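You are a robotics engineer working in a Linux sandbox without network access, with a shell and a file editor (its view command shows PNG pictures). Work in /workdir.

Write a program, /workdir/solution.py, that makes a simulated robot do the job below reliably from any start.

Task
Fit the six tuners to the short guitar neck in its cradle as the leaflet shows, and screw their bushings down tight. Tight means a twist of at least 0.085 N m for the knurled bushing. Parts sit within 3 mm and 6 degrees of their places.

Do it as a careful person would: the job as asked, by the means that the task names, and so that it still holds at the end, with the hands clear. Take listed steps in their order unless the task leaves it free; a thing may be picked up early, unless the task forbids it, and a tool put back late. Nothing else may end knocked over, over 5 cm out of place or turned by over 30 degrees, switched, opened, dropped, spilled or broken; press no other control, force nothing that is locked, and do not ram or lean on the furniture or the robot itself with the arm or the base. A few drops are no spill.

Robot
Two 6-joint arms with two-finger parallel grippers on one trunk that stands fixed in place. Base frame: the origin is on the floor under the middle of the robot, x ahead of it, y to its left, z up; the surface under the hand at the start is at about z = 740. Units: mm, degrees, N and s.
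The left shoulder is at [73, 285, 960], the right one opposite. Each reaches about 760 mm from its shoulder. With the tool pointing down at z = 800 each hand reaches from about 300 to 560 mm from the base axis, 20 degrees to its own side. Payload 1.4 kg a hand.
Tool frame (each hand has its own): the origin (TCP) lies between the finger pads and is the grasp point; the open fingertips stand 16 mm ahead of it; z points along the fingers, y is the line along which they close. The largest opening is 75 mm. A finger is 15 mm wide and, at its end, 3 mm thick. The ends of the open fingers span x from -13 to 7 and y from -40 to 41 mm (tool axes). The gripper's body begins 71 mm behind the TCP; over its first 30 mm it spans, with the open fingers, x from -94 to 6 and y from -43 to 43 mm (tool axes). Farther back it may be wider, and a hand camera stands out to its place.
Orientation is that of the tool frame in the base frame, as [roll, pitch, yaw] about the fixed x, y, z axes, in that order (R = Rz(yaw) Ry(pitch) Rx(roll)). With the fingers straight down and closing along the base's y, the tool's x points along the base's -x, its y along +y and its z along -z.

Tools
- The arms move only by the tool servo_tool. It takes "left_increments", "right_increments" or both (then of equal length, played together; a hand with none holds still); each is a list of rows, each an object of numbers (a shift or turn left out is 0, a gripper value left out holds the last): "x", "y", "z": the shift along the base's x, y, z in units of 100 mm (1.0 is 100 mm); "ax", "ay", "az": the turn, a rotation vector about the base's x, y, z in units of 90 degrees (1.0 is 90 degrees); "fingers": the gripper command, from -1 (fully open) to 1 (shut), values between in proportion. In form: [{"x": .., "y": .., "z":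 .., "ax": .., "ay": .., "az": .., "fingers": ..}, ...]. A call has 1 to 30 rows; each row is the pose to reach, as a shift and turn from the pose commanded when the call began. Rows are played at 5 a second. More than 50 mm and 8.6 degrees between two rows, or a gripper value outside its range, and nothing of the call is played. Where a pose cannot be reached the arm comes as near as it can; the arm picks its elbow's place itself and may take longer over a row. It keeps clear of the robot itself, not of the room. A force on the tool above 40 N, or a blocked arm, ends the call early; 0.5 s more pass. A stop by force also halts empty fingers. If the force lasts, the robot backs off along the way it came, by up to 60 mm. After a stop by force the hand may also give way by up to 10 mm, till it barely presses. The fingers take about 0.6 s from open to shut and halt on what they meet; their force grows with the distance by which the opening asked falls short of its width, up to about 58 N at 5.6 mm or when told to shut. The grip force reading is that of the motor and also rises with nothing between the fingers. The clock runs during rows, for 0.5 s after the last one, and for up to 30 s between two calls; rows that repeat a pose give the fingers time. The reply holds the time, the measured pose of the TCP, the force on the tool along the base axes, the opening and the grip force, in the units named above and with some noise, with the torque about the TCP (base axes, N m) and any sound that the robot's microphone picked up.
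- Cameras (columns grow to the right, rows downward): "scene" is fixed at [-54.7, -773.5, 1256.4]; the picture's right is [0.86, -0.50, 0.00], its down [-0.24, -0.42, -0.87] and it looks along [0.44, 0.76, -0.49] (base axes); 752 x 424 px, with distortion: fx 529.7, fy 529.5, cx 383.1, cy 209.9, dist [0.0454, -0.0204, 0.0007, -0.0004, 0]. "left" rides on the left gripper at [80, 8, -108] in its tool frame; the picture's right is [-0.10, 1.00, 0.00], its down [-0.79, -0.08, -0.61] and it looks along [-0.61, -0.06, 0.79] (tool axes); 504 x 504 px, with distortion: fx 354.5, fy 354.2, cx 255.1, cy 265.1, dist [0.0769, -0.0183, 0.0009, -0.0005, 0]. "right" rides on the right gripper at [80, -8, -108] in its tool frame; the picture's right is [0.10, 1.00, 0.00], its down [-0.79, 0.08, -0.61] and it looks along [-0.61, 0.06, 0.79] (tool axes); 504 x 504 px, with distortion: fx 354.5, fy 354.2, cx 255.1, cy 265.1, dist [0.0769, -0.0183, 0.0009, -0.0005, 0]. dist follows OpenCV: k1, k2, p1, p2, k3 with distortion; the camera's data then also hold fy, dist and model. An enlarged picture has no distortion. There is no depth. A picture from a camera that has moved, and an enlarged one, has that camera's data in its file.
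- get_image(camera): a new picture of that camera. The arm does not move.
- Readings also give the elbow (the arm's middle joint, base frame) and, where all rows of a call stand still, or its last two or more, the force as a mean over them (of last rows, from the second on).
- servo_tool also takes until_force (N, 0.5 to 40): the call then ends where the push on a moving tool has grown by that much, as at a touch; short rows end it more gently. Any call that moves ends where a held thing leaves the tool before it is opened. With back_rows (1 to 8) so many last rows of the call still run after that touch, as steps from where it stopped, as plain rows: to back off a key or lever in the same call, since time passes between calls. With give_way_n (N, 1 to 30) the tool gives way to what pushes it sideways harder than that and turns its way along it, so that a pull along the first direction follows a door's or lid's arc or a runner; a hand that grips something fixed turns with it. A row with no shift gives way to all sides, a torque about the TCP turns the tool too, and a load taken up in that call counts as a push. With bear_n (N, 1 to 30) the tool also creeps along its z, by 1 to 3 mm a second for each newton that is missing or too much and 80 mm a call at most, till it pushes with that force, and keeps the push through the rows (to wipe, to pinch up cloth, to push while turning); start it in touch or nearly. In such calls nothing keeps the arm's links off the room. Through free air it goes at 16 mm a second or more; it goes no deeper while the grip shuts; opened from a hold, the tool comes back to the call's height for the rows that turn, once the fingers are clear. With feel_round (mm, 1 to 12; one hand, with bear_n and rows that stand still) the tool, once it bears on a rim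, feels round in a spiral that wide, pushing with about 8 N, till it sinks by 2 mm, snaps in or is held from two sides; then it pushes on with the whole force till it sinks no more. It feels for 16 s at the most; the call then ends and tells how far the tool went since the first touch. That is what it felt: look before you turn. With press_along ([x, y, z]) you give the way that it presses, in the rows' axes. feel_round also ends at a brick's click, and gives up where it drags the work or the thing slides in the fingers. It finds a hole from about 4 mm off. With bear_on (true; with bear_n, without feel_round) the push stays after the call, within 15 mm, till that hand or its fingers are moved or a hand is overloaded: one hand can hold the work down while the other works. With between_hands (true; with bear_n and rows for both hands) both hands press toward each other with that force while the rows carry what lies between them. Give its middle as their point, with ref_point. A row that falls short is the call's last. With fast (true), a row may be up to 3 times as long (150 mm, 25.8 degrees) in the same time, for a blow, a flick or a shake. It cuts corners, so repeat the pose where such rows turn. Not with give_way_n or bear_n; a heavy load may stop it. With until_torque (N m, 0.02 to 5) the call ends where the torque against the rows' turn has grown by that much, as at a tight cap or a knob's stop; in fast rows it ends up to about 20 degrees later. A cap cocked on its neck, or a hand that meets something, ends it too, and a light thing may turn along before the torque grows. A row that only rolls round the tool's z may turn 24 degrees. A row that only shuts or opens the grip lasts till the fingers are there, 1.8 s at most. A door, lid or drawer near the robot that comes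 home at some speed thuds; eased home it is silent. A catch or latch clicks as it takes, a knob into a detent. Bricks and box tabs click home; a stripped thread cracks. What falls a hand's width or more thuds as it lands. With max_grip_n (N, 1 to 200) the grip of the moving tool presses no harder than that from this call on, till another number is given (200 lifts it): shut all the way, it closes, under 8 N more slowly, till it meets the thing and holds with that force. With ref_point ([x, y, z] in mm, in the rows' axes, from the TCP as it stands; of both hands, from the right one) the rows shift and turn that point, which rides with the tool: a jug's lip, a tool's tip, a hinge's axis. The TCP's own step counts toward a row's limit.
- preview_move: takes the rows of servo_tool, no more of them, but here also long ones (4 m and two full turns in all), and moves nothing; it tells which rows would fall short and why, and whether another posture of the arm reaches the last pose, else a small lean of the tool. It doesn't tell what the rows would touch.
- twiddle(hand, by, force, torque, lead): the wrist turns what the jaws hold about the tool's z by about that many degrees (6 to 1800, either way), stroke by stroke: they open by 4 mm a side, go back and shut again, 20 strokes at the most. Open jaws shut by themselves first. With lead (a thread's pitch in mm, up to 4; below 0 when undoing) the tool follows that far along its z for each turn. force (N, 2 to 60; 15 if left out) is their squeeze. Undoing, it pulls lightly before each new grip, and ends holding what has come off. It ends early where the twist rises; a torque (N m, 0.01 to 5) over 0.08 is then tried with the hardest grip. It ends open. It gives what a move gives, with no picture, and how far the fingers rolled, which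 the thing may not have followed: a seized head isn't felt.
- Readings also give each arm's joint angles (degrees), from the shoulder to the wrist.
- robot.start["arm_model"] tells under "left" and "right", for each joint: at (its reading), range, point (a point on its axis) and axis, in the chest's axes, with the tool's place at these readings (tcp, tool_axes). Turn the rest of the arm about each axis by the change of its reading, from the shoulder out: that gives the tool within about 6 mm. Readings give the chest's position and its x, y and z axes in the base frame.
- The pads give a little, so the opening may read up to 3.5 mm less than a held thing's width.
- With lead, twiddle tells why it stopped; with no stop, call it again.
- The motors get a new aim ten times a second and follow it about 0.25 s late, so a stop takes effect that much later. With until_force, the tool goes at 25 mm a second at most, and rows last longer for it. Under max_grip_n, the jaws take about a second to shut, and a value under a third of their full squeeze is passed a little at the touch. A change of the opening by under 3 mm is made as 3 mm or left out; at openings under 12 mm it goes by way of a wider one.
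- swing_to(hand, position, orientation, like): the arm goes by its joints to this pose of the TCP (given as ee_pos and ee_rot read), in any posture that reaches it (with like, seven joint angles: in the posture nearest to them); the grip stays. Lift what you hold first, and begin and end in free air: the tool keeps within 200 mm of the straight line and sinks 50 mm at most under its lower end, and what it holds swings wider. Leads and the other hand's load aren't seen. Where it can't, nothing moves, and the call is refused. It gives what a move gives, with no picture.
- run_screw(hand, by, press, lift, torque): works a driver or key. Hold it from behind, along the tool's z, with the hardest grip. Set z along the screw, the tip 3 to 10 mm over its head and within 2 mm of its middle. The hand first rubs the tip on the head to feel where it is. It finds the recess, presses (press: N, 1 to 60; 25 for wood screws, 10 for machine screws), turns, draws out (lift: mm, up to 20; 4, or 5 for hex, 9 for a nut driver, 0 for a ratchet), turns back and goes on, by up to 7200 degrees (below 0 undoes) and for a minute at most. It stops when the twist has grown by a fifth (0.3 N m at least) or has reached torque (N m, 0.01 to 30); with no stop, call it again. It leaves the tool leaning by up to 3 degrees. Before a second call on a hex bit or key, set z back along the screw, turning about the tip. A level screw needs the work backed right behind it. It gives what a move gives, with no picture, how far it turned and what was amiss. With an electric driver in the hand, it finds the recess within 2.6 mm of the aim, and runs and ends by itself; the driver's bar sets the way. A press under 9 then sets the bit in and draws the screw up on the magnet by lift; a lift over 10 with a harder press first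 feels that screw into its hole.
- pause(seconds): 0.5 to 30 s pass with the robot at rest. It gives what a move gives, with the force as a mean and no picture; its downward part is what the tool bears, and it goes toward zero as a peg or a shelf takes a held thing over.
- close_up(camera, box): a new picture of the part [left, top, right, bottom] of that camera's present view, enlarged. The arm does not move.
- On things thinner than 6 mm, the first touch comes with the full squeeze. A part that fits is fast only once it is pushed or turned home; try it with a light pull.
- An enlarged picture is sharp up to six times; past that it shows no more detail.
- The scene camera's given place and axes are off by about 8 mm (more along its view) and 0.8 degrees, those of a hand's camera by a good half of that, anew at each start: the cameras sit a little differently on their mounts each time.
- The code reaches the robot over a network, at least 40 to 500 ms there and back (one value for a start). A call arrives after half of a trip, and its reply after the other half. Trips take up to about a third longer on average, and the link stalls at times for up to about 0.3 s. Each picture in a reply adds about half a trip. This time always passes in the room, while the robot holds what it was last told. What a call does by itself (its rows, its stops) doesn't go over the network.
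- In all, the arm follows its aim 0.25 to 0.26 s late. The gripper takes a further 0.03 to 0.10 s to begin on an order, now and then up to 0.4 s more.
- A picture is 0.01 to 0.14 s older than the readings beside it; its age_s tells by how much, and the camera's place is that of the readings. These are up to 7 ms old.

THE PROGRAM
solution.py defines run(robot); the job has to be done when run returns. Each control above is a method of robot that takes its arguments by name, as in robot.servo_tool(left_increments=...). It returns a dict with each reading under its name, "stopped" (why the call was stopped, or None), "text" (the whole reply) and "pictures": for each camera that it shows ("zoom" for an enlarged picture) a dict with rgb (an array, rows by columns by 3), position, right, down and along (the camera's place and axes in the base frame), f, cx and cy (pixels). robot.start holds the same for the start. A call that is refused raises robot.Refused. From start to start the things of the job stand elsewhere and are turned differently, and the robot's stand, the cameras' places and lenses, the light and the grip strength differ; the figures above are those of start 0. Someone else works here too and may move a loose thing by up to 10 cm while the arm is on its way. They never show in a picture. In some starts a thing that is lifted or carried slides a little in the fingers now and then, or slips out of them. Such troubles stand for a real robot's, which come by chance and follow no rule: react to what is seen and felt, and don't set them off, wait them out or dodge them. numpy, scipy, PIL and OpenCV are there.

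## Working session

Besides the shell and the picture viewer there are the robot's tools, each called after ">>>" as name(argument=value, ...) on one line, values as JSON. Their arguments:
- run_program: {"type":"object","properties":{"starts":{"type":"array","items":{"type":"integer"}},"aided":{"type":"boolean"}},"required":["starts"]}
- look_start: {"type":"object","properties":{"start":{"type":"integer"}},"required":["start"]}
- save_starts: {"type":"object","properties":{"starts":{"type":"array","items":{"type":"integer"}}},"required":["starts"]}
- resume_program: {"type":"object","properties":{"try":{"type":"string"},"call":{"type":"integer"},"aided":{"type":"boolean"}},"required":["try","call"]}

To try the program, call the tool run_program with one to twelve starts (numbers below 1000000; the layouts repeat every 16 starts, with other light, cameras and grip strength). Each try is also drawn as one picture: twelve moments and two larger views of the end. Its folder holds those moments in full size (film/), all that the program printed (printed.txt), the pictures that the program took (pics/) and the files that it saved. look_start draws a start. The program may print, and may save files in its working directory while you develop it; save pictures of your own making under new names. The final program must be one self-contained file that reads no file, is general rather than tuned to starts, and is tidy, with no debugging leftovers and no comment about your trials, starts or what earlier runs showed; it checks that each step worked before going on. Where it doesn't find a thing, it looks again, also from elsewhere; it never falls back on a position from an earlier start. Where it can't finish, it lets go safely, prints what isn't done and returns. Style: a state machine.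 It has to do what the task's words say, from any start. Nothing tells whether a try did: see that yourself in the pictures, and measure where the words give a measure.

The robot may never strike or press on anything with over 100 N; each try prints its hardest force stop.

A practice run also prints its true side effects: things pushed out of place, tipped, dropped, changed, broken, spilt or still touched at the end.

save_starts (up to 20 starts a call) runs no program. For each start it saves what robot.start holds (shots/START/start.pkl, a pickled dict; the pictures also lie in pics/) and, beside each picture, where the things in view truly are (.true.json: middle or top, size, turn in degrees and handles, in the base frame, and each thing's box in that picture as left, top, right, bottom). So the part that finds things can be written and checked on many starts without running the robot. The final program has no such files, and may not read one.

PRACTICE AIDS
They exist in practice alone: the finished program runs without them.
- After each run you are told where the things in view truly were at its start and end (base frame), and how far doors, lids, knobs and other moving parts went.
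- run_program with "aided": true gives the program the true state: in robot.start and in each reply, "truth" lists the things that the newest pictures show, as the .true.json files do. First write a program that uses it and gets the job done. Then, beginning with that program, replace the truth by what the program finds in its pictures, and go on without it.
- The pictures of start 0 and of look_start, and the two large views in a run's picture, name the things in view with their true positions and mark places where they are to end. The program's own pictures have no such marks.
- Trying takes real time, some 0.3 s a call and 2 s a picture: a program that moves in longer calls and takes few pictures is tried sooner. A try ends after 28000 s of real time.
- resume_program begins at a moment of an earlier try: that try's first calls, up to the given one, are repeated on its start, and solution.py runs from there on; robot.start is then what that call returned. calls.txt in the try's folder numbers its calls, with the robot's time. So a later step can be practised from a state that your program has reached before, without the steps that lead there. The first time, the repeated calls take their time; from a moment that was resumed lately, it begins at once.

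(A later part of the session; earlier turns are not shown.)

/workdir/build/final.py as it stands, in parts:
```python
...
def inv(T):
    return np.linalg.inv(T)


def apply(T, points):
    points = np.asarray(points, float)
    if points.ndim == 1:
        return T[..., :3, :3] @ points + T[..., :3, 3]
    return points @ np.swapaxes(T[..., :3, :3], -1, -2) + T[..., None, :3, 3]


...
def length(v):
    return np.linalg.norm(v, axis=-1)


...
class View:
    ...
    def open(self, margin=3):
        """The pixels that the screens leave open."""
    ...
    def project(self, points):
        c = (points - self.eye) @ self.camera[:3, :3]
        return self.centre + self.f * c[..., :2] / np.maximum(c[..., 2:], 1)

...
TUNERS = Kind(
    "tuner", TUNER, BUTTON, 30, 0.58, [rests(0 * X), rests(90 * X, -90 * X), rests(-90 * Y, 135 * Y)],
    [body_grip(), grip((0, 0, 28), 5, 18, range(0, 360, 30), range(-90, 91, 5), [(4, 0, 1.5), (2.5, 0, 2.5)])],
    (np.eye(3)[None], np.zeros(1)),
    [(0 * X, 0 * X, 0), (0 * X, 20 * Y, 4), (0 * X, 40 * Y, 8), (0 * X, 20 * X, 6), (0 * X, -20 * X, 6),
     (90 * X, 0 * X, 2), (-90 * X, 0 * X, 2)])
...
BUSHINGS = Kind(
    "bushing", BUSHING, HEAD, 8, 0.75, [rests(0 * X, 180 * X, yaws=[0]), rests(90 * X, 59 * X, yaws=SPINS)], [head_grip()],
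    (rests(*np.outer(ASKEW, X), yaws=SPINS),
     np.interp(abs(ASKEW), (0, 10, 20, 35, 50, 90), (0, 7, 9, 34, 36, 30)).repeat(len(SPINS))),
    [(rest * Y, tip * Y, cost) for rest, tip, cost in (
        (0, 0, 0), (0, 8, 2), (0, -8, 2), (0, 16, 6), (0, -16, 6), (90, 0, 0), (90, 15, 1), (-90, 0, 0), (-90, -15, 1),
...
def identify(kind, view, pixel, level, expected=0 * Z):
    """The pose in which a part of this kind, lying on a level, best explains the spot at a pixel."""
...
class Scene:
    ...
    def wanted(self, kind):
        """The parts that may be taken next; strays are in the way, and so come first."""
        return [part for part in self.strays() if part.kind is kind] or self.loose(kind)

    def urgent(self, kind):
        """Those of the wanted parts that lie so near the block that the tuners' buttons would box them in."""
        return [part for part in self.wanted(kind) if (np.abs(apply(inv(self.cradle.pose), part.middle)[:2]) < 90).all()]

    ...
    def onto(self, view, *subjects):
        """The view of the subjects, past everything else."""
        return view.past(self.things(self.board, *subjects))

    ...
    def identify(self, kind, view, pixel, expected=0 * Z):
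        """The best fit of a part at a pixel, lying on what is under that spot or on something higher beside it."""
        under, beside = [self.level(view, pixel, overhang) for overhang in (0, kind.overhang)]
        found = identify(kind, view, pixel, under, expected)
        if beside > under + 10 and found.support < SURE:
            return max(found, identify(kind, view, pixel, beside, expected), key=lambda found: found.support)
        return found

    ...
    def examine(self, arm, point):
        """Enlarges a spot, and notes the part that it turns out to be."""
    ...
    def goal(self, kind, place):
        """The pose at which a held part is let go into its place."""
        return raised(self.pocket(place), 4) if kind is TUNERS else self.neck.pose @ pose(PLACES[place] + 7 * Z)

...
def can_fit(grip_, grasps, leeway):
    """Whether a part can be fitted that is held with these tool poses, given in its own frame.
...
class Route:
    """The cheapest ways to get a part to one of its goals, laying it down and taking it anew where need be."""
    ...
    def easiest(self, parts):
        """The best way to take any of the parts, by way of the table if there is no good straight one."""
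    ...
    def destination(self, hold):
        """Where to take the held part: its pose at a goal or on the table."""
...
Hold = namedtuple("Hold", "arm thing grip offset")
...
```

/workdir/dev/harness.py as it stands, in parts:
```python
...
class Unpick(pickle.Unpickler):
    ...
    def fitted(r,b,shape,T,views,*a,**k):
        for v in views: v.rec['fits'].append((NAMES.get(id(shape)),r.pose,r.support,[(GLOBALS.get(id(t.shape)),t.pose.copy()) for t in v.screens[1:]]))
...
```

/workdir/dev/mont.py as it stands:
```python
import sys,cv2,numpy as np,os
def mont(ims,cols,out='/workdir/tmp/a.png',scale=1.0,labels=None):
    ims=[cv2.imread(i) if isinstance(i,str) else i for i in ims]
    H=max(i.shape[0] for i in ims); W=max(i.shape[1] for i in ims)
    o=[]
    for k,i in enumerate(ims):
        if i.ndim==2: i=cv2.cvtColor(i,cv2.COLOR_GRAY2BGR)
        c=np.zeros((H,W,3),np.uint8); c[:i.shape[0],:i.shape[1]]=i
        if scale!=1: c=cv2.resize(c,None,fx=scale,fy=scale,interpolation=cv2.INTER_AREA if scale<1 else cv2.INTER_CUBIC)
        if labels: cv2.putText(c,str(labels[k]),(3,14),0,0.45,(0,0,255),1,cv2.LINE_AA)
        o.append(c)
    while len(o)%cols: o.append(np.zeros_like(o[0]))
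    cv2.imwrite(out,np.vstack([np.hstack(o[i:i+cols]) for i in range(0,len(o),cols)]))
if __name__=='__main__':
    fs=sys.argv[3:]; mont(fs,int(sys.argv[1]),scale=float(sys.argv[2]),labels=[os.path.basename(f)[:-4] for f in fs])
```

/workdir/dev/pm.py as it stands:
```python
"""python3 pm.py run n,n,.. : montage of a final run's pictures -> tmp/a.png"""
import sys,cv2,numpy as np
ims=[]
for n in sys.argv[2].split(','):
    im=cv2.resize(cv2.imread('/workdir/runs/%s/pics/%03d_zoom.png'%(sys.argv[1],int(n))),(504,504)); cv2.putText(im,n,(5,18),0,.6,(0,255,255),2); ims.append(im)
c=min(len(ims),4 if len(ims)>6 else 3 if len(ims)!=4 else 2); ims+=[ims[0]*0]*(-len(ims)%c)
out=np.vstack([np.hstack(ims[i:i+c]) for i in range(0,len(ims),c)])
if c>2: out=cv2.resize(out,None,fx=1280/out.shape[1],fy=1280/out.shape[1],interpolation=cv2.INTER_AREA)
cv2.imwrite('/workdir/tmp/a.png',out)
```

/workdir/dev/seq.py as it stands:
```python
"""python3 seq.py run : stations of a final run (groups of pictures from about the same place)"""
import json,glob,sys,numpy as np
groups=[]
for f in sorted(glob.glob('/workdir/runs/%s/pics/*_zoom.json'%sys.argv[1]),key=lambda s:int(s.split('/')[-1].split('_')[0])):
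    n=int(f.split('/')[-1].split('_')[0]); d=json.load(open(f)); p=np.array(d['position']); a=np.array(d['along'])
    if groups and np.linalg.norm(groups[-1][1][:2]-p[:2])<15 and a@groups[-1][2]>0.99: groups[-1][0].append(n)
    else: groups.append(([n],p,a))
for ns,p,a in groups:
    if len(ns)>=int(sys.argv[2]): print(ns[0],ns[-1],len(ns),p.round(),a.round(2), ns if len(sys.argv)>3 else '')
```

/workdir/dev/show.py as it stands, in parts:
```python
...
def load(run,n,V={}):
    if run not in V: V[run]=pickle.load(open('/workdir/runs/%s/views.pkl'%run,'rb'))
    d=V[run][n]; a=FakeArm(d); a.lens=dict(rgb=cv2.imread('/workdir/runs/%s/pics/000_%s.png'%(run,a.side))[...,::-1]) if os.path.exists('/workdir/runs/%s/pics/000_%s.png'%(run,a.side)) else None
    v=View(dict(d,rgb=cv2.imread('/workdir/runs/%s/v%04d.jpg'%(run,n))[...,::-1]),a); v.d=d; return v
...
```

```bash
cd /workdir/dev; cat > q4.py <<'E'
import glob,sys,time
from dv import *
from harness import Unpick
from show import load
for f in ['065_start224/states/FETCH_746','067_start312/states/FETCH_226','067_start313/states/FETCH_170']+[g[14:-4] for g in sorted(glob.glob('/workdir/runs/067_start313/states/FETCH_4*'))]:
    j,_=Unpick(open('/workdir/runs/%s.pkl'%f,'rb')).load()
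    scene=j.scene; kind=BUSHINGS if j.neck_seated else TUNERS; t=time.time()
    goals=np.array([scene.goal(kind,p) for p in range(6) if p not in scene.fitted(kind)])
    r=Route(kind,goals,scene,j.arms,()); c=r.easiest(scene.urgent(kind) or scene.wanted(kind))
    g=inv(c.thing.pose)@c.tool; up=g[2,:3]
    print(f,kind.name,'cost %.1f lean %.0f askew %.0f corner %.1f'%(c.cost,np.degrees(np.arctan2(-up[0],-up[2])),np.degrees(np.arcsin(up[1])),apply(g,np.array([[-6.8,0,14.2],[5.2,0,14.2]]))[:,2].min()),can_fit(c.grip,g,7),'%.1fs'%(time.time()-t))
    if not can_fit(c.grip,g,7): print('   ->',r.destination(Hold(c.arm,c.thing,c.grip,inv(g)))[:3,3].round())
# a seated tuner is not taken for a loose one
j,_=Unpick(open('/workdir/runs/067_start312/states/FETCH_289.pkl','rb')).load(); s=j.scene; v=load('067_start312',128)
class A:
    def look(self,*a): return v
tuner=min(s.fitted(TUNERS).values(),key=lambda p:length(p.position-[392,88,765]))
real=s.onto; s.onto=lambda view,*x: real(view,*x,tuner)
n=len(s.parts); s.examine(A(),tuner.anchor); print('fitted',len(s.fitted(TUNERS)),'parts',n,len(s.parts),'dismissed',len(s.dismissed), s.identify(TUNERS,s.onto(v),v.project(tuner.anchor)).support)
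tuner.place=None; s.examine(A(),tuner.anchor); print('loose twin replaced',tuner not in s.parts,len(s.parts))
E
python3 q4.py
```

```text
065_start224/states/FETCH_746 bushing cost 3.8 lean -15 askew 0 corner 3.4 True 2.0s
067_start312/states/FETCH_226 tuner cost 4.7 lean 25 askew 0 corner 6.3 True 0.3s
067_start313/states/FETCH_170 tuner cost 2.2 lean 20 askew -0 corner 6.8 True 0.3s
067_start313/states/FETCH_418 bushing cost 0.2 lean -0 askew -0 corner 3.0 True 0.5s
067_start313/states/FETCH_444 bushing cost 8.0 lean -0 askew -10 corner 5.1 False 0.5s
   -> [ 399. -336.  740.]
067_start313/states/FETCH_472 bushing cost 9.9 lean -15 askew 10 corner 4.9 False 0.3s
   -> [517. 365. 740.]
067_start313/states/FETCH_498 bushing cost 10.9 lean -40 askew -0 corner 1.4 False 1.8s
   -> [ 399. -335.  741.]
fitted 5 parts 12 12 dismissed 7 0.7387928210128876
loose twin replaced True 12
```

```bash
cd /workdir; cp build/final.py solution.py; cp build/final.py tmp/solution_068.py; rm -rf tmp/src_068; cp -r src tmp/src_068; md5sum solution.py; python3 -c "import ast;ast.parse(open('solution.py').read())"
```

```text
97080f8e5e00a04503004451d84ce642  solution.py
```

>>> run_program(starts=[400,401,402,403,404,405,406,407,408,409,410,411])

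```text
start 400: the program ran to its end; ended at 2349 s after 1122 calls; force stops 0; side effects: none; picture: runs/068_start400/film.png
truly, at the start (base frame, mm): short guitar neck middle [472.0, 124.0, 753.0], turned -88.0 degrees; sealed tuner middle [332.0, -445.0, 760.0], turned -9.0 degrees; sealed tuner middle [625.0, -275.0, 760.0], turned -54.0 degrees; sealed tuner middle [337.0, -310.0, 769.0], turned 180.0 degrees; sealed tuner middle [397.0, -320.0, 769.0], turned -163.0 degrees; sealed tuner middle [526.0, -226.0, 760.0], turned -2.0 degrees; knurled bushing middle [215.0, -1.0, 746.0], turned -2.0 degrees; knurled bushing middle [347.0, -204.0, 746.0], turned 155.0 degrees; knurled bushing middle [331.0, -257.0, 755.0], turned -41.0 degrees; knurled bushing middle [396.0, -188.0, 746.0], turned -160.0 degrees; knurled bushing middle [525.0, -289.0, 746.0], turned -42.0 degrees; neck cradle middle [317.0, 120.0, 765.0], turned -90.0 degrees; tuner board middle [357.0, -285.0, 749.0], turned -90.0 degrees; tuner leaflet middle [663.0, -21.0, 873.0], turned -93.0 degrees; red patch lead middle [439.0, -567.0, 743.0]; blue patch lead middle [521.0, -566.0, 743.0]
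truly, at the end (base frame, mm): short guitar neck middle [317.0, 112.0, 790.0], turned -90.0 degrees; sealed tuner middle [279.0, -146.0, 785.0], turned 86.0 degrees; sealed tuner middle [356.0, -64.0, 785.0], turned -94.0 degrees; sealed tuner middle [356.0, -106.0, 785.0], turned -94.0 degrees; sealed tuner middle [356.0, -148.0, 785.0], turned -94.0 degrees; sealed tuner middle [279.0, -104.0, 785.0], turned 86.0 degrees; sealed tuner middle [278.0, -62.0, 785.0], turned 86.0 degrees; knurled bushing middle [293.0, -63.0, 792.0], turned 5.0 degrees; knurled bushing middle [293.0, -105.0, 792.0], turned 6.0 degrees; knurled bushing middle [294.0, -147.0, 792.0], turned 135.0 degrees; knurled bushing middle [341.0, -105.0, 792.0], turned -50.0 degrees; knurled bushing middle [342.0, -147.0, 792.0], turned -164.0 degrees; knurled bushing middle [341.0, -63.0, 792.0], turned 9.0 degrees; red patch lead middle [439.0, -567.0, 743.0]; carton middle [447.0, 610.0, 749.0], turned 0.0 degrees; tuner board middle [359.0, -294.0, 749.0], turned -89.0 degrees
truly, parts that move: shipping box right side turns from 90 (shut) to 0 (open) degrees: 0 at the start, 0 to 0 on the way, 0 at the end; shipping box right back ear turns from 90 (shut) to 0 (open) degrees: 0 at the start, 0 to 0 on the way, 0 at the end; shipping box right front ear turns from 90 (shut) to 0 (open) degrees: -0 at the start, -0 to -0 on the way, -0 at the end
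Trouble in LAY_NECK: the neck is no longer where it was
Trouble in FETCH: the bushing stands the other way up
All six tuners are fitted and their bushings are tight.

start 401: the program ran to its end; ended at 1619 s after 890 calls; force stops 0; side effects: none; picture: runs/068_start401/film.png
truly, at the start (base frame, mm): short guitar neck middle [478.0, 216.0, 753.0], turned -91.0 degrees; sealed tuner middle [272.0, -192.0, 769.0], turned 171.0 degrees; sealed tuner middle [189.0, 12.0, 760.0], turned 29.0 degrees; sealed tuner middle [337.0, -210.0, 769.0], turned 180.0 degrees; sealed tuner middle [398.0, -228.0, 769.0], turned 106.0 degrees; sealed tuner middle [287.0, -312.0, 760.0], turned 85.0 degrees; sealed tuner middle [499.0, -135.0, 760.0], turned 16.0 degrees; knurled bushing middle [204.0, -252.0, 746.0], turned -144.0 degrees; knurled bushing middle [465.0, -302.0, 746.0], turned 110.0 degrees; knurled bushing middle [340.0, -163.0, 755.0], turned -79.0 degrees; knurled bushing middle [423.0, -161.0, 755.0], turned -30.0 degrees; knurled bushing middle [393.0, -74.0, 746.0], turned 38.0 degrees; knurled bushing middle [521.0, -220.0, 746.0], turned 137.0 degrees; tuner board middle [357.0, -185.0, 749.0], turned -90.0 degrees; neck cradle middle [317.0, 220.0, 765.0], turned -90.0 degrees; red patch lead middle [439.0, -467.0, 743.0]
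truly, at the end (base frame, mm): short guitar neck middle [317.0, 212.0, 790.0], turned -90.0 degrees; sealed tuner middle [279.0, 38.0, 785.0], turned 86.0 degrees; sealed tuner middle [357.0, 36.0, 785.0], turned -94.0 degrees; sealed tuner middle [357.0, -6.0, 785.0], turned -94.0 degrees; sealed tuner middle [278.0, -46.0, 785.0], turned 87.0 degrees; sealed tuner middle [279.0, -4.0, 785.0], turned 86.0 degrees; sealed tuner middle [356.0, -48.0, 785.0], turned -94.0 degrees; knurled bushing middle [294.0, 37.0, 792.0], turned -169.0 degrees; knurled bushing middle [294.0, -5.0, 792.0], turned 59.0 degrees; knurled bushing middle [342.0, -5.0, 792.0], turned -112.0 degrees; knurled bushing middle [293.0, -47.0, 792.0], turned -34.0 degrees; knurled bushing middle [341.0, -47.0, 792.0], turned 30.0 degrees; knurled bushing middle [342.0, 37.0, 792.0], turned 176.0 degrees; red plug middle [419.0, -550.0, 746.0], turned 90.0 degrees; red patch lead middle [439.0, -467.0, 743.0]; red plug middle [459.0, -550.0, 746.0], turned 86.0 degrees
Trouble in FETCH: the right arm was stopped: stopped in row 5 (right hand): the held thing left the tool; the commanded pose is now the measured one
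All six tuners are fitted and their bushings are tight.

start 402: the program ran to its end; ended at 1551 s after 861 calls; force stops 0; side effects: none; picture: runs/068_start402/film.png
truly, at the start (base frame, mm): short guitar neck middle [571.0, 246.0, 753.0], turned -90.0 degrees; sealed tuner middle [328.0, 1.0, 760.0], turned -58.0 degrees; sealed tuner middle [499.0, 8.0, 760.0], turned 18.0 degrees; sealed tuner middle [430.0, -171.0, 769.0], turned -51.0 degrees; sealed tuner middle [477.0, -160.0, 769.0], turned -180.0 degrees; sealed tuner middle [434.0, -239.0, 760.0], turned 115.0 degrees; sealed tuner middle [628.0, -175.0, 760.0], turned 150.0 degrees; knurled bushing middle [480.0, -290.0, 746.0], turned 42.0 degrees; knurled bushing middle [531.0, -143.0, 755.0], turned 155.0 degrees; knurled bushing middle [447.0, -100.0, 755.0], turned -135.0 degrees; knurled bushing middle [483.0, -77.0, 755.0], turned -129.0 degrees; knurled bushing middle [526.0, -80.0, 755.0], turned 157.0 degrees; knurled bushing middle [620.0, -96.0, 746.0], turned -178.0 degrees; neck cradle middle [417.0, 270.0, 765.0], turned -90.0 degrees; red plug middle [519.0, -500.0, 746.0], turned 90.0 degrees; red patch lead middle [539.0, -416.0, 743.0]
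truly, at the end (base frame, mm): short guitar neck middle [416.0, 261.0, 790.0], turned -90.0 degrees; sealed tuner middle [456.0, 85.0, 785.0], turned -94.0 degrees; sealed tuner middle [378.0, 3.0, 785.0], turned 85.0 degrees; sealed tuner middle [456.0, 1.0, 785.0], turned -94.0 degrees; sealed tuner middle [378.0, 87.0, 785.0], turned 86.0 degrees; sealed tuner middle [378.0, 45.0, 785.0], turned 86.0 degrees; sealed tuner middle [456.0, 43.0, 785.0], turned -94.0 degrees; knurled bushing middle [441.0, 3.0, 792.0], turned -20.0 degrees; knurled bushing middle [393.0, 2.0, 792.0], turned 117.0 degrees; knurled bushing middle [393.0, 44.0, 792.0], turned 158.0 degrees; knurled bushing middle [441.0, 45.0, 792.0], turned 96.0 degrees; knurled bushing middle [393.0, 86.0, 792.0], turned 139.0 degrees; knurled bushing middle [441.0, 87.0, 792.0], turned 111.0 degrees; red plug middle [519.0, -500.0, 746.0], turned 90.0 degrees; neck cradle middle [417.0, 269.0, 765.0], turned -90.0 degrees; red patch lead middle [539.0, -416.0, 743.0]
All six tuners are fitted and their bushings are tight.

start 403: the program ran to its end; ended at 2140 s after 1190 calls; force stops 0; side effects: none; picture: runs/068_start403/film.png
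truly, at the start (base frame, mm): short guitar neck middle [459.0, 227.0, 753.0], turned -91.0 degrees; sealed tuner middle [196.0, -18.0, 760.0], turned 94.0 degrees; sealed tuner middle [355.0, -365.0, 760.0], turned 50.0 degrees; sealed tuner middle [337.0, -210.0, 769.0], turned 180.0 degrees; sealed tuner middle [377.0, -210.0, 769.0], turned 180.0 degrees; sealed tuner middle [239.0, -285.0, 760.0], turned -14.0 degrees; sealed tuner middle [518.0, -203.0, 760.0], turned 48.0 degrees; knurled bushing middle [183.0, -213.0, 746.0], turned -38.0 degrees; knurled bushing middle [588.0, -266.0, 746.0], turned 62.0 degrees; knurled bushing middle [353.0, -103.0, 746.0], turned 69.0 degrees; knurled bushing middle [388.0, -73.0, 746.0], turned -33.0 degrees; knurled bushing middle [391.0, -112.0, 746.0], turned 27.0 degrees; knurled bushing middle [524.0, -108.0, 746.0], turned -66.0 degrees; neck cradle middle [317.0, 220.0, 765.0], turned -90.0 degrees; red plug middle [419.0, -550.0, 746.0], turned 90.0 degrees; red patch lead middle [439.0, -467.0, 743.0]
truly, at the end (base frame, mm): short guitar neck middle [317.0, 212.0, 790.0], turned -90.0 degrees; sealed tuner middle [278.0, -4.0, 785.0], turned 86.0 degrees; sealed tuner middle [278.0, -46.0, 785.0], turned 86.0 degrees; sealed tuner middle [356.0, -48.0, 785.0], turned -94.0 degrees; sealed tuner middle [356.0, -6.0, 785.0], turned -94.0 degrees; sealed tuner middle [356.0, 36.0, 785.0], turned -94.0 degrees; sealed tuner middle [278.0, 38.0, 785.0], turned 86.0 degrees; knurled bushing middle [293.0, 37.0, 792.0], turned -105.0 degrees; knurled bushing middle [293.0, -5.0, 792.0], turned 13.0 degrees; knurled bushing middle [293.0, -47.0, 792.0], turned 53.0 degrees; knurled bushing middle [341.0,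 -47.0, 792.0], turned -37.0 degrees; knurled bushing middle [341.0, -5.0, 792.0], turned 0.0 degrees; knurled bushing middle [341.0, 37.0, 792.0], turned -3.0 degrees; red plug middle [419.0, -550.0, 746.0], turned 90.0 degrees; red patch lead middle [439.0, -467.0, 743.0]; red plug middle [459.0, -550.0, 746.0], turned 86.0 degrees
Trouble in SCREW: the jaws missed the bushing's head
Trouble in SCREW: neither arm can turn a bushing at its post
All six tuners are fitted and their bushings are tight.

start 404: the program ran to its end; ended at 1837 s after 1037 calls; force stops 0; side effects: none; picture: runs/068_start404/film.png
truly, at the start (base frame, mm): short guitar neck middle [473.0, 209.0, 753.0], turned -95.0 degrees; sealed tuner middle [298.0, -286.0, 749.0], turned 47.0 degrees; sealed tuner middle [199.0, -193.0, 760.0], turned -3.0 degrees; sealed tuner middle [337.0, -210.0, 769.0], turned 180.0 degrees; sealed tuner middle [377.0, -210.0, 769.0], turned 180.0 degrees; sealed tuner middle [347.0, -293.0, 760.0], turned 38.0 degrees; sealed tuner middle [442.0, -146.0, 769.0], turned 128.0 degrees; knurled bushing middle [241.0, 75.0, 746.0], turned 135.0 degrees; knurled bushing middle [603.0, -213.0, 746.0], turned 156.0 degrees; knurled bushing middle [337.0, -149.0, 755.0], turned 90.0 degrees; knurled bushing middle [368.0, -110.0, 746.0], turned 100.0 degrees; knurled bushing middle [368.0, -152.0, 755.0], turned -157.0 degrees; knurled bushing middle [532.0, -130.0, 746.0], turned 79.0 degrees; tuner board middle [357.0, -185.0, 749.0], turned -90.0 degrees; neck cradle middle [317.0, 220.0, 765.0], turned -90.0 degrees; red patch lead middle [439.0, -467.0, 743.0]
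truly, at the end (base frame, mm): short guitar neck middle [317.0, 212.0, 790.0], turned -90.0 degrees; sealed tuner middle [356.0, 36.0, 785.0], turned -94.0 degrees; sealed tuner middle [278.0, -4.0, 785.0], turned 86.0 degrees; sealed tuner middle [356.0, -47.0, 785.0], turned -92.0 degrees; sealed tuner middle [356.0, -6.0, 785.0], turned -94.0 degrees; sealed tuner middle [278.0, -46.0, 785.0], turned 86.0 degrees; sealed tuner middle [278.0, 38.0, 785.0], turned 86.0 degrees; knurled bushing middle [293.0, 37.0, 792.0], turned 114.0 degrees; knurled bushing middle [293.0, -5.0, 792.0], turned 121.0 degrees; knurled bushing middle [341.0, -47.0, 792.0], turned 88.0 degrees; knurled bushing middle [293.0, -47.0, 792.0], turned 92.0 degrees; knurled bushing middle [341.0, -5.0, 792.0], turned 47.0 degrees; knurled bushing middle [341.0, 37.0, 792.0], turned 57.0 degrees; red plug middle [419.0, -550.0, 746.0], turned 90.0 degrees; red patch lead middle [439.0, -467.0, 743.0]; red plug middle [459.0, -550.0, 746.0], turned 86.0 degrees
truly, parts that move: shipping box right back ear turns from 90 (shut) to 0 (open) degrees: 0 at the start, 0 to 0 on the way, 0 at the end; shipping box right lid wing turns from 90 (shut) to 0 (open) degrees: 0 at the start, 0 to 0 on the way, 0 at the end
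Trouble in CARRY: a place is out of the right arm's reach
All six tuners are fitted and their bushings are tight.

start 405: the program ran to its end; ended at 2266 s after 1324 calls; force stops 0; side effects: none; picture: runs/068_start405/film.png
truly, at the start (base frame, mm): short guitar neck middle [569.0, 258.0, 753.0], turned -84.0 degrees; sealed tuner middle [393.0, -269.0, 760.0], turned -50.0 degrees; sealed tuner middle [300.0, 1.0, 760.0], turned 115.0 degrees; sealed tuner middle [437.0, -160.0, 769.0], turned -180.0 degrees; sealed tuner middle [477.0, -160.0, 769.0], turned -180.0 degrees; sealed tuner middle [376.0, -171.0, 769.0], turned -81.0 degrees; sealed tuner middle [602.0, -109.0, 762.0], turned -141.0 degrees; knurled bushing middle [315.0, 229.0, 746.0], turned 96.0 degrees; knurled bushing middle [708.0, -85.0, 746.0], turned 16.0 degrees; knurled bushing middle [465.0, -50.0, 746.0], turned -29.0 degrees; knurled bushing middle [428.0, -106.0, 755.0], turned -134.0 degrees; knurled bushing middle [504.0, -96.0, 755.0], turned 169.0 degrees; knurled bushing middle [614.0, -162.0, 746.0], turned -65.0 degrees; tuner board middle [457.0, -135.0, 749.0], turned -90.0 degrees; neck cradle middle [417.0, 270.0, 765.0], turned -90.0 degrees; red patch lead middle [539.0, -417.0, 743.0]
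truly, at the end (base frame, mm): short guitar neck middle [415.0, 262.0, 790.0], turned -90.0 degrees; sealed tuner middle [455.0, 86.0, 785.0], turned -95.0 degrees; sealed tuner middle [377.0, 46.0, 785.0], turned 86.0 degrees; sealed tuner middle [455.0, 2.0, 785.0], turned -94.0 degrees; sealed tuner middle [377.0, 4.0, 785.0], turned 86.0 degrees; sealed tuner middle [455.0, 44.0, 785.0], turned -94.0 degrees; sealed tuner middle [377.0, 88.0, 785.0], turned 86.0 degrees; knurled bushing middle [392.0, 87.0, 792.0], turned 67.0 degrees; knurled bushing middle [440.0, 87.0, 792.0], turned 75.0 degrees; knurled bushing middle [440.0, 3.0, 792.0], turned -64.0 degrees; knurled bushing middle [392.0, 3.0, 792.0], turned -111.0 degrees; knurled bushing middle [392.0, 45.0, 792.0], turned 128.0 degrees; knurled bushing middle [440.0, 45.0, 792.0], turned -49.0 degrees; red plug middle [519.0, -500.0, 746.0], turned 90.0 degrees; neck cradle middle [416.0, 270.0, 765.0], turned -90.0 degrees; carton middle [417.0, 760.0, 750.0], turned 0.0 degrees
Trouble in SEAT_TUNER: the tuner won't go into its place
Trouble in FETCH: the jaws closed on 0 mm instead of 13
All six tuners are fitted and their bushings are tight.

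start 406: the program ran to its end; ended at 1768 s after 961 calls; force stops 0; side effects: none; picture: runs/068_start406/film.png
truly, at the start (base frame, mm): short guitar neck middle [529.0, 351.0, 753.0], turned -89.0 degrees; sealed tuner middle [380.0, -188.0, 760.0], turned 0.0 degrees; sealed tuner middle [501.0, -220.0, 760.0], turned -54.0 degrees; sealed tuner middle [437.0, -110.0, 769.0], turned 180.0 degrees; sealed tuner middle [477.0, -110.0, 769.0], turned 180.0 degrees; sealed tuner middle [292.0, -34.0, 760.0], turned 164.0 degrees; sealed tuner middle [579.0, -97.0, 769.0], turned -4.0 degrees; knurled bushing middle [314.0, 130.0, 746.0], turned 90.0 degrees; knurled bushing middle [623.0, 30.0, 746.0], turned -147.0 degrees; knurled bushing middle [525.0, 14.0, 746.0], turned 43.0 degrees; knurled bushing middle [477.0, -49.0, 755.0], turned 90.0 degrees; knurled bushing middle [517.0, -49.0, 755.0], turned 90.0 degrees; knurled bushing middle [607.0, -25.0, 746.0], turned -175.0 degrees; red plug middle [519.0, -450.0, 746.0], turned 90.0 degrees; neck cradle middle [417.0, 320.0, 765.0], turned -90.0 degrees; red patch lead middle [539.0, -367.0, 743.0]
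truly, at the end (base frame, mm): short guitar neck middle [418.0, 312.0, 790.0], turned -90.0 degrees; sealed tuner middle [378.0, 54.0, 785.0], turned 87.0 degrees; sealed tuner middle [456.0, 52.0, 785.0], turned -94.0 degrees; sealed tuner middle [456.0, 94.0, 785.0], turned -94.0 degrees; sealed tuner middle [378.0, 96.0, 785.0], turned 86.0 degrees; sealed tuner middle [456.0, 136.0, 785.0], turned -94.0 degrees; sealed tuner middle [378.0, 138.0, 785.0], turned 86.0 degrees; knurled bushing middle [393.0, 137.0, 792.0], turned 78.0 degrees; knurled bushing middle [441.0, 95.0, 792.0], turned -159.0 degrees; knurled bushing middle [441.0, 53.0, 792.0], turned 69.0 degrees; knurled bushing middle [393.0, 53.0, 792.0], turned 74.0 degrees; knurled bushing middle [393.0, 95.0, 792.0], turned -37.0 degrees; knurled bushing middle [441.0, 137.0, 792.0], turned 158.0 degrees; neck cradle middle [417.0, 320.0, 765.0], turned -90.0 degrees; red plug middle [519.0, -450.0, 746.0], turned 90.0 degrees; red plug middle [559.0, -450.0, 746.0], turned 86.0 degrees
Trouble in FETCH: the jaws closed on 0 mm instead of 13
All six tuners are fitted and their bushings are tight.

start 407: the program ran to its end; ended at 1781 s after 918 calls; force stops 0; side effects: none; picture: runs/068_start407/film.png
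truly, at the start (base frame, mm): short guitar neck middle [472.0, 176.0, 753.0], turned -92.0 degrees; sealed tuner middle [454.0, -398.0, 760.0], turned -105.0 degrees; sealed tuner middle [227.0, -181.0, 764.0], turned -40.0 degrees; sealed tuner middle [316.0, -268.0, 769.0], turned 39.0 degrees; sealed tuner middle [377.0, -260.0, 769.0], turned 180.0 degrees; sealed tuner middle [395.0, -355.0, 760.0], turned 180.0 degrees; sealed tuner middle [471.0, -258.0, 769.0], turned 93.0 degrees; knurled bushing middle [580.0, -339.0, 746.0], turned -162.0 degrees; knurled bushing middle [197.0, -245.0, 746.0], turned -14.0 degrees; knurled bushing middle [337.0, -199.0, 755.0], turned 90.0 degrees; knurled bushing middle [377.0, -199.0, 755.0], turned 90.0 degrees; knurled bushing middle [410.0, -240.0, 755.0], turned -99.0 degrees; knurled bushing middle [506.0, -212.0, 746.0], turned -178.0 degrees; tuner board middle [357.0, -235.0, 749.0], turned -90.0 degrees; neck cradle middle [317.0, 170.0, 765.0], turned -90.0 degrees; red patch lead middle [439.0, -517.0, 743.0]
truly, at the end (base frame, mm): short guitar neck middle [316.0, 161.0, 790.0], turned -90.0 degrees; sealed tuner middle [355.0, -15.0, 785.0], turned -94.0 degrees; sealed tuner middle [277.0, -13.0, 785.0], turned 87.0 degrees; sealed tuner middle [277.0, -97.0, 785.0], turned 86.0 degrees; sealed tuner middle [355.0, -56.0, 785.0], turned -94.0 degrees; sealed tuner middle [355.0, -98.0, 785.0], turned -94.0 degrees; sealed tuner middle [277.0, -54.0, 785.0], turned 85.0 degrees; knurled bushing middle [340.0, -13.0, 792.0], turned -64.0 degrees; knurled bushing middle [292.0, -98.0, 792.0], turned 41.0 degrees; knurled bushing middle [340.0, -55.0, 792.0], turned 158.0 degrees; knurled bushing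 middle [292.0, -13.0, 792.0], turned 64.0 degrees; knurled bushing middle [340.0, -97.0, 792.0], turned -137.0 degrees; knurled bushing middle [292.0, -56.0, 792.0], turned 16.0 degrees; carton middle [317.0, 660.0, 750.0], turned 0.0 degrees; red patch lead middle [439.0, -517.0, 743.0]; red plug middle [419.0, -600.0, 746.0], turned 90.0 degrees
All six tuners are fitted and their bushings are tight.

start 408: the program ran to its end; ended at 1473 s after 821 calls; force stops 0; side effects: none; picture: runs/068_start408/film.png
truly, at the start (base frame, mm): short guitar neck middle [523.0, 279.0, 753.0], turned -96.0 degrees; sealed tuner middle [238.0, -4.0, 760.0], turned 7.0 degrees; sealed tuner middle [350.0, -266.0, 760.0], turned 27.0 degrees; sealed tuner middle [387.0, -160.0, 769.0], turned 180.0 degrees; sealed tuner middle [424.0, -161.0, 769.0], turned 1.0 degrees; sealed tuner middle [543.0, -242.0, 760.0], turned 177.0 degrees; sealed tuner middle [573.0, -101.0, 760.0], turned -137.0 degrees; knurled bushing middle [292.0, 38.0, 746.0], turned -161.0 degrees; knurled bushing middle [234.0, -142.0, 746.0], turned 26.0 degrees; knurled bushing middle [408.0, -56.0, 746.0], turned 122.0 degrees; knurled bushing middle [459.0, -107.0, 755.0], turned 142.0 degrees; knurled bushing middle [378.0, -108.0, 755.0], turned -79.0 degrees; knurled bushing middle [506.0, -56.0, 746.0], turned -77.0 degrees; neck cradle middle [367.0, 270.0, 765.0], turned -90.0 degrees; red plug middle [469.0, -500.0, 746.0], turned 90.0 degrees; red patch lead middle [489.0, -417.0, 743.0]
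truly, at the end (base frame, mm): short guitar neck middle [368.0, 261.0, 790.0], turned -90.0 degrees; sealed tuner middle [329.0, 87.0, 785.0], turned 86.0 degrees; sealed tuner middle [328.0, 45.0, 785.0], turned 86.0 degrees; sealed tuner middle [406.0, 43.0, 785.0], turned -94.0 degrees; sealed tuner middle [329.0, 3.0, 785.0], turned 86.0 degrees; sealed tuner middle [407.0, 1.0, 785.0], turned -94.0 degrees; sealed tuner middle [406.0, 85.0, 785.0], turned -94.0 degrees; knurled bushing middle [344.0, 2.0, 792.0], turned 142.0 degrees; knurled bushing middle [392.0, 2.0, 792.0], turned 86.0 degrees; knurled bushing middle [392.0, 44.0, 792.0], turned 55.0 degrees; knurled bushing middle [391.0, 86.0, 792.0], turned -4.0 degrees; knurled bushing middle [343.0, 44.0, 792.0], turned -39.0 degrees; knurled bushing middle [344.0, 86.0, 792.0], turned -44.0 degrees; red plug middle [469.0, -500.0, 746.0], turned 90.0 degrees; red patch lead middle [489.0, -417.0, 743.0]; neck cradle middle [367.0, 269.0, 765.0], turned -90.0 degrees
All six tuners are fitted and their bushings are tight.

start 409: the program ran to its end; ended at 1628 s after 997 calls; force stops 0; side effects: none; picture: runs/068_start409/film.png
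truly, at the start (base frame, mm): short guitar neck middle [491.0, 256.0, 753.0], turned -93.0 degrees; sealed tuner middle [683.0, -214.0, 760.0], turned -46.0 degrees; sealed tuner middle [359.0, -314.0, 760.0], turned -124.0 degrees; sealed tuner middle [387.0, -210.0, 769.0], turned 180.0 degrees; sealed tuner middle [455.0, -199.0, 769.0], turned -76.0 degrees; sealed tuner middle [243.0, -233.0, 760.0], turned -97.0 degrees; sealed tuner middle [570.0, -195.0, 760.0], turned 55.0 degrees; knurled bushing middle [580.0, -85.0, 746.0], turned 118.0 degrees; knurled bushing middle [569.0, -5.0, 746.0], turned 122.0 degrees; knurled bushing middle [446.0, -137.0, 755.0], turned -135.0 degrees; knurled bushing middle [455.0, -87.0, 746.0], turned -87.0 degrees; knurled bushing middle [423.0, -97.0, 746.0], turned -135.0 degrees; knurled bushing middle [492.0, -138.0, 755.0], turned -21.0 degrees; neck cradle middle [367.0, 220.0, 765.0], turned -90.0 degrees; red plug middle [469.0, -550.0, 746.0], turned 90.0 degrees; red patch lead middle [489.0, -467.0, 743.0]
truly, at the end (base frame, mm): short guitar neck middle [367.0, 210.0, 790.0], turned -90.0 degrees; sealed tuner middle [328.0, 36.0, 785.0], turned 86.0 degrees; sealed tuner middle [406.0, 34.0, 785.0], turned -95.0 degrees; sealed tuner middle [405.0, -50.0, 785.0], turned -94.0 degrees; sealed tuner middle [405.0, -8.0, 785.0], turned -94.0 degrees; sealed tuner middle [328.0, -6.0, 785.0], turned 86.0 degrees; sealed tuner middle [328.0, -48.0, 785.0], turned 86.0 degrees; knurled bushing middle [391.0, 36.0, 792.0], turned 36.0 degrees; knurled bushing middle [343.0, 35.0, 792.0], turned 82.0 degrees; knurled bushing middle [390.0, -6.0, 792.0], turned -176.0 degrees; knurled bushing middle [390.0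, -48.0, 792.0], turned -79.0 degrees; knurled bushing middle [343.0, -49.0, 792.0], turned -141.0 degrees; knurled bushing middle [343.0, -7.0, 792.0], turned -15.0 degrees; red plug middle [469.0, -550.0, 746.0], turned 90.0 degrees; red patch lead middle [489.0, -467.0, 743.0]; red plug middle [509.0, -550.0, 746.0], turned 86.0 degrees
Trouble in FETCH: the bushing stands the other way up
All six tuners are fitted and their bushings are tight.

start 410: the program ran to its end; ended at 1661 s after 1017 calls; force stops 0; side effects: none; picture: runs/068_start410/film.png
truly, at the start (base frame, mm): short guitar neck middle [469.0, 261.0, 753.0], turned -90.0 degrees; sealed tuner middle [284.0, -257.0, 760.0], turned 161.0 degrees; sealed tuner middle [432.0, -309.0, 760.0], turned 85.0 degrees; sealed tuner middle [337.0, -160.0, 769.0], turned -180.0 degrees; sealed tuner middle [377.0, -160.0, 769.0], turned -180.0 degrees; sealed tuner middle [542.0, 31.0, 760.0], turned -166.0 degrees; sealed tuner middle [496.0, -64.0, 760.0], turned 88.0 degrees; knurled bushing middle [226.0, -34.0, 746.0], turned 10.0 degrees; knurled bushing middle [437.0, -203.0, 747.0], turned 73.0 degrees; knurled bushing middle [332.0, -46.0, 747.0], turned -126.0 degrees; knurled bushing middle [399.0, -47.0, 746.0], turned 79.0 degrees; knurled bushing middle [408.0, -128.0, 755.0], turned 175.0 degrees; knurled bushing middle [513.0, -125.0, 746.0], turned 8.0 degrees; neck cradle middle [317.0, 270.0, 765.0], turned -90.0 degrees; tuner board middle [357.0, -135.0, 749.0], turned -90.0 degrees; red patch lead middle [439.0, -416.0, 743.0]
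truly, at the end (base frame, mm): short guitar neck middle [317.0, 261.0, 790.0], turned -90.0 degrees; sealed tuner middle [278.0, 87.0, 785.0], turned 86.0 degrees; sealed tuner middle [278.0, 3.0, 785.0], turned 86.0 degrees; sealed tuner middle [278.0, 45.0, 785.0], turned 86.0 degrees; sealed tuner middle [356.0, 2.0, 785.0], turned -94.0 degrees; sealed tuner middle [356.0, 44.0, 785.0], turned -94.0 degrees; sealed tuner middle [356.0, 86.0, 785.0], turned -94.0 degrees; knurled bushing middle [293.0, 2.0, 792.0], turned -12.0 degrees; knurled bushing middle [293.0, 86.0, 792.0], turned 132.0 degrees; knurled bushing middle [293.0, 44.0, 792.0], turned -77.0 degrees; knurled bushing middle [341.0, 3.0, 792.0], turned -17.0 degrees; knurled bushing middle [341.0, 87.0, 792.0], turned 141.0 degrees; knurled bushing middle [341.0, 45.0, 792.0], turned 15.0 degrees; red plug middle [419.0, -500.0, 746.0], turned 90.0 degrees; red patch lead middle [439.0, -416.0, 743.0]; red plug middle [459.0, -500.0, 746.0], turned 86.0 degrees
All six tuners are fitted and their bushings are tight.

start 411: the program ran to its end; ended at 2027 s after 1045 calls; force stops 0; side effects: none; picture: runs/068_start411/film.png
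truly, at the start (base frame, mm): short guitar neck middle [573.0, 121.0, 753.0], turned -90.0 degrees; sealed tuner middle [586.0, -416.0, 760.0], turned -143.0 degrees; sealed tuner middle [307.0, -165.0, 760.0], turned -109.0 degrees; sealed tuner middle [437.0, -310.0, 769.0], turned 180.0 degrees; sealed tuner middle [477.0, -310.0, 769.0], turned 180.0 degrees; sealed tuner middle [431.0, -426.0, 760.0], turned -79.0 degrees; sealed tuner middle [591.0, -323.0, 763.0], turned 165.0 degrees; knurled bushing middle [450.0, -466.0, 746.0], turned 153.0 degrees; knurled bushing middle [315.0, -101.0, 746.0], turned -145.0 degrees; knurled bushing middle [424.0, -218.0, 747.0], turned -58.0 degrees; knurled bushing middle [477.0, -249.0, 755.0], turned 90.0 degrees; knurled bushing middle [517.0, -249.0, 755.0], turned 90.0 degrees; knurled bushing middle [613.0, -221.0, 746.0], turned 170.0 degrees; neck cradle middle [417.0, 120.0, 765.0], turned -90.0 degrees; tuner board middle [457.0, -285.0, 749.0], turned -90.0 degrees
truly, at the end (base frame, mm): short guitar neck middle [417.0, 111.0, 790.0], turned -90.0 degrees; sealed tuner middle [377.0, -147.0, 785.0], turned 86.0 degrees; sealed tuner middle [455.0, -149.0, 785.0], turned -94.0 degrees; sealed tuner middle [455.0, -107.0, 785.0], turned -94.0 degrees; sealed tuner middle [455.0, -65.0, 785.0], turned -94.0 degrees; sealed tuner middle [378.0, -105.0, 785.0], turned 87.0 degrees; sealed tuner middle [378.0, -63.0, 785.0], turned 85.0 degrees; knurled bushing middle [440.0, -148.0, 792.0], turned 105.0 degrees; knurled bushing middle [392.0, -148.0, 792.0], turned 155.0 degrees; knurled bushing middle [393.0, -64.0, 792.0], turned -126.0 degrees; knurled bushing middle [440.0, -106.0, 792.0], turned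 67.0 degrees; knurled bushing middle [440.0, -64.0, 792.0], turned 41.0 degrees; knurled bushing middle [393.0, -106.0, 792.0], turned -127.0 degrees; carton middle [417.0, 610.0, 750.0], turned 0.0 degrees; shipping box right front ear middle [368.0, 719.0, 741.0], turned to -0.0 degrees (shut 90.0, open 0.0); tuner board middle [457.0, -285.0, 749.0], turned -90.0 degrees
truly, parts that move: shipping box right front ear turns from 90 (shut) to 0 (open) degrees: -0 at the start, -0 to -0 on the way, -0 at the end
All six tuners are fitted and their bushings are tight.
```

View /workdir/runs/068_start403/film.png

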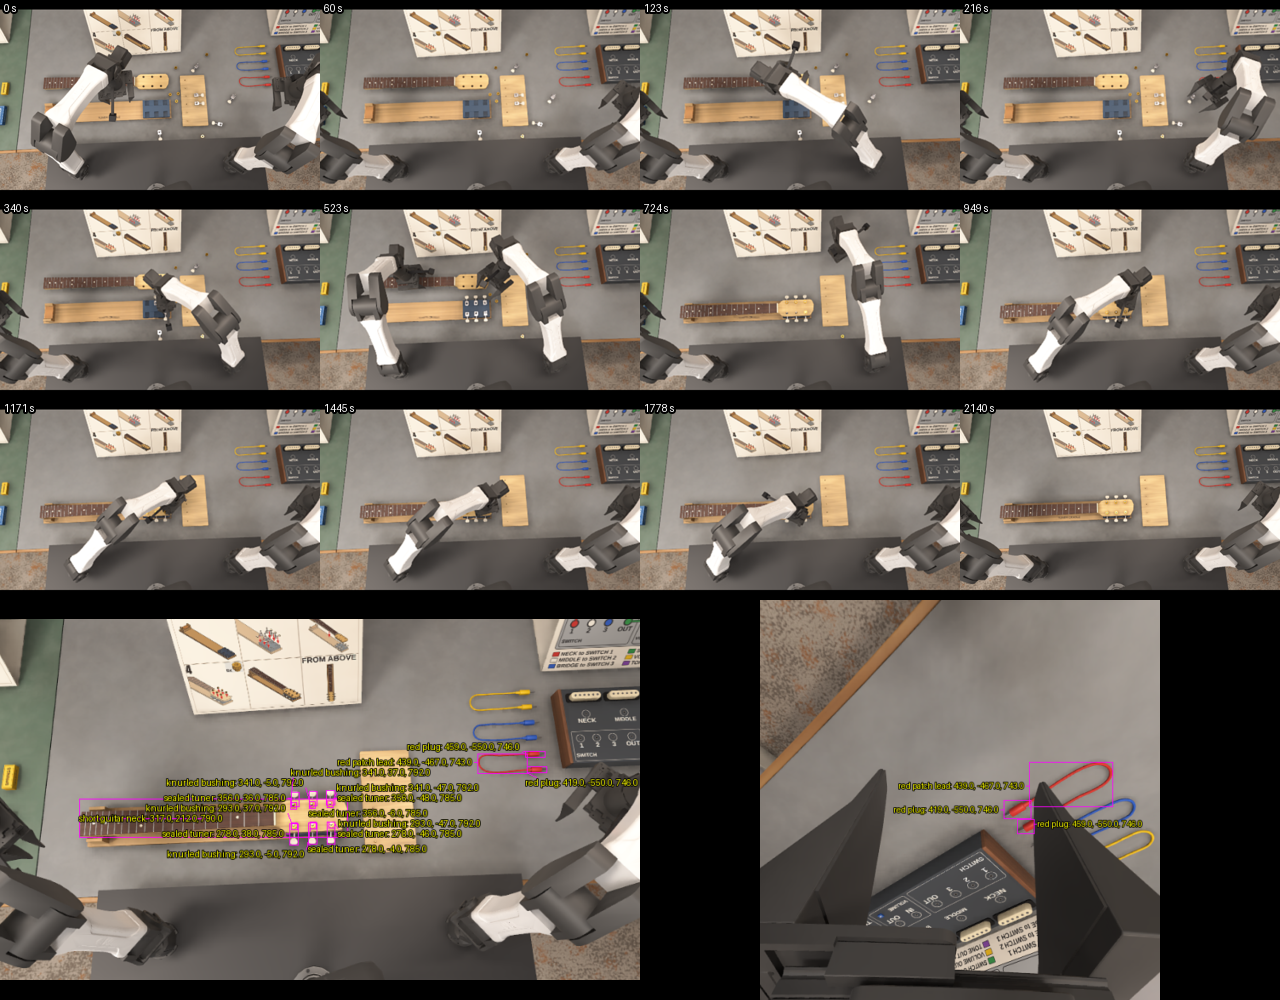

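```bash
cd /workdir; python3 dev/seq.py 068_start403 1 | tail -60 | cut -c1-100; awk '{print $4}' runs/068_start403/calls.txt | sort | uniq -c
```

```text
62 62 1 [ 381. -211.  980.] [-0.41  0.77 -0.49] 
64 64 1 [ 339. -231.  969.] [ 0.04  0.91 -0.42] 
67 67 1 [250. -88. 966.] [ 0.56  0.29 -0.78] 
69 69 1 [ 210.  -77. 1046.] [ 0.48 -0.01 -0.88] 
72 72 1 [ 259.  -87. 1052.] [-0.09  0.33 -0.94] 
74 74 1 [ 358. -135.  947.] [-0.03  0.79 -0.62] 
78 78 1 [ 363. -342. 1122.] [ 0.06  0.62 -0.78] 
81 81 1 [ 449.  -16. 1140.] [-0.17 -0.   -0.98] 
83 83 1 [ 388. -122. 1068.] [ 0.31  0.74 -0.6 ] 
88 88 1 [ 447.  338. 1131.] [ 0.1   0.14 -0.98] 
91 99 8 [ 324. -203. 1052.] [-0.13  0.07 -0.99] 
103 113 9 [ 508. -252. 1062.] [ 0.06 -0.11 -0.99] 
115 125 9 [ 278. -321. 1066.] [ 0.13 -0.05 -0.99] 
127 128 2 [ 449.  -94. 1062.] [ 0.08 -0.12 -0.99] 
131 132 2 [ 254. -132. 1066.] [ 0.13 -0.02 -0.99] 
134 149 7 [ 367. -115.  931.] [ 0.08 -0.6  -0.8 ] 
151 163 4 [262. -15. 938.] [ 0.59  0.09 -0.8 ] 
165 179 7 [ 326. -120.  932.] [ 0.07 -0.6  -0.79] 
182 193 4 [265. -59. 937.] [ 0.59  0.09 -0.8 ] 
197 208 5 [ 296. -346.  925.] [ 0.51 -0.24 -0.82] 
211 222 4 [213. -61. 937.] [ 0.59  0.1  -0.8 ] 
224 238 7 [ 233. -375.  923.] [ 0.06  0.62 -0.79] 
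242 253 4 [265.  24. 937.] [ 0.59  0.1  -0.8 ] 
256 267 5 [ 455. -161.  917.] [ 0.54 -0.39 -0.75] 
269 281 4 [210.  25. 935.] [ 0.6   0.1  -0.79] 
284 296 5 [177. -54. 958.] [ 0.32  0.34 -0.89] 
299 306 2 [ 388. -389.  954.] [ 0.14  0.46 -0.88] 
308 319 6 [ 341. -381.  926.] [ 0.47  0.39 -0.79] 
321 333 4 [213. -16. 938.] [ 0.59  0.09 -0.8 ] 
335 335 1 [240.   2. 997.] [ 0.59 -0.07 -0.8 ] 
337 337 1 [ 340.  -44. 1046.] [ 0.13 -0.02 -0.99] 
339 345 3 [438. 186. 952.] [ 0.14  0.44 -0.89] 
352 372 9 [ 340.  -44. 1046.] [ 0.13 -0.02 -0.99] 
374 387 7 [307. -65. 924.] [ 0.6  -0.08 -0.8 ] 
389 400 4 [259. -59. 958.] [ 0.6   0.1  -0.79] 
402 416 7 [491. -36. 921.] [ 0.23 -0.56 -0.8 ] 
418 429 4 [258.  24. 961.] [ 0.61  0.11 -0.79] 
432 444 6 [ 405. -192.  918.] [-0.1   0.62 -0.78] 
446 457 4 [355. -88. 952.] [-0.11  0.63 -0.77] 
460 471 5 [ 308. -116.  934.] [ 0.42  0.1  -0.9 ] 
473 484 4 [246. -59. 981.] [ 0.36  0.09 -0.93] 
486 497 5 [ 630. -311.  923.] [-0.34  0.37 -0.86] 
499 510 4 [309. -67. 972.] [-0.11  0.47 -0.88] 
512 513 2 [ 152. -216.  928.] [ 0.45 -0.02 -0.89] 
516 519 2 [ 132. -204.  896.] [ 0.45 -0.09 -0.89] 
524 524 1 [ 154. -206.  940.] [ 0.46 -0.09 -0.89] 
527 538 4 [258.  77. 977.] [ 0.28 -0.32 -0.91] 
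542 597 2 [299.  60. 937.] [ 0.34 -0.54 -0.77] 
601 753 2 [220. -11. 938.] [ 0.55 -0.3  -0.78] 
757 757 1 [252.  24. 982.] [ 0.56 -0.29 -0.78] 
760 760 1 [272.  80. 935.] [ 0.52 -0.36 -0.77] 
855 855 1 [299. 101. 949.] [ 0.33 -0.55 -0.77] 
858 858 1 [238.  51. 934.] [ 0.41 -0.48 -0.78] 
985 985 1 [221.  32. 950.] [ 0.54 -0.32 -0.78] 
988 988 1 [252. 102. 937.] [ 0.32 -0.55 -0.77] 
1066 1066 1 [269. 109. 949.] [ 0.2  -0.62 -0.76] 
1069 1069 1 [285.  53. 934.] [ 0.41 -0.48 -0.78] 
1085 1085 1 [260.  16. 953.] [ 0.59 -0.19 -0.78] 
1089 1252 2 [280.   3. 939.] [ 0.45 -0.39 -0.8 ] 
1254 1254 1 [256.  38. 997.] [ 0.48 -0.35 -0.8 ] 
    222 close_up
    966 servo_tool
      2 swing_to
```

```bash
cd /workdir; python3 dev/pm.py 068_start403 601,753,757,760,1069,1085,1089,1252; grep -n close_up runs/068_start403/calls.txt | tail -18 | tr '\n' ';'
```

```text
484:484 786.0 s close_up;491:491 795.4 s close_up;495:495 805.7 s close_up;547:547 944.7 s close_up;550:550 950.5 s close_up;698:698 1216.3 s close_up;702:702 1222.7 s close_up;705:705 1228.1 s close_up;797:797 1418.0 s close_up;800:800 1422.6 s close_up;924:924 1652.5 s close_up;927:927 1657.2 s close_up;1003:1003 1820.1 s close_up;1006:1006 1824.8 s close_up;1022:1022 1846.4 s close_up;1026:1026 1856.3 s close_up;1186:1186 2131.8 s close_up;1188:1188 2134.4 s close_up;
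```

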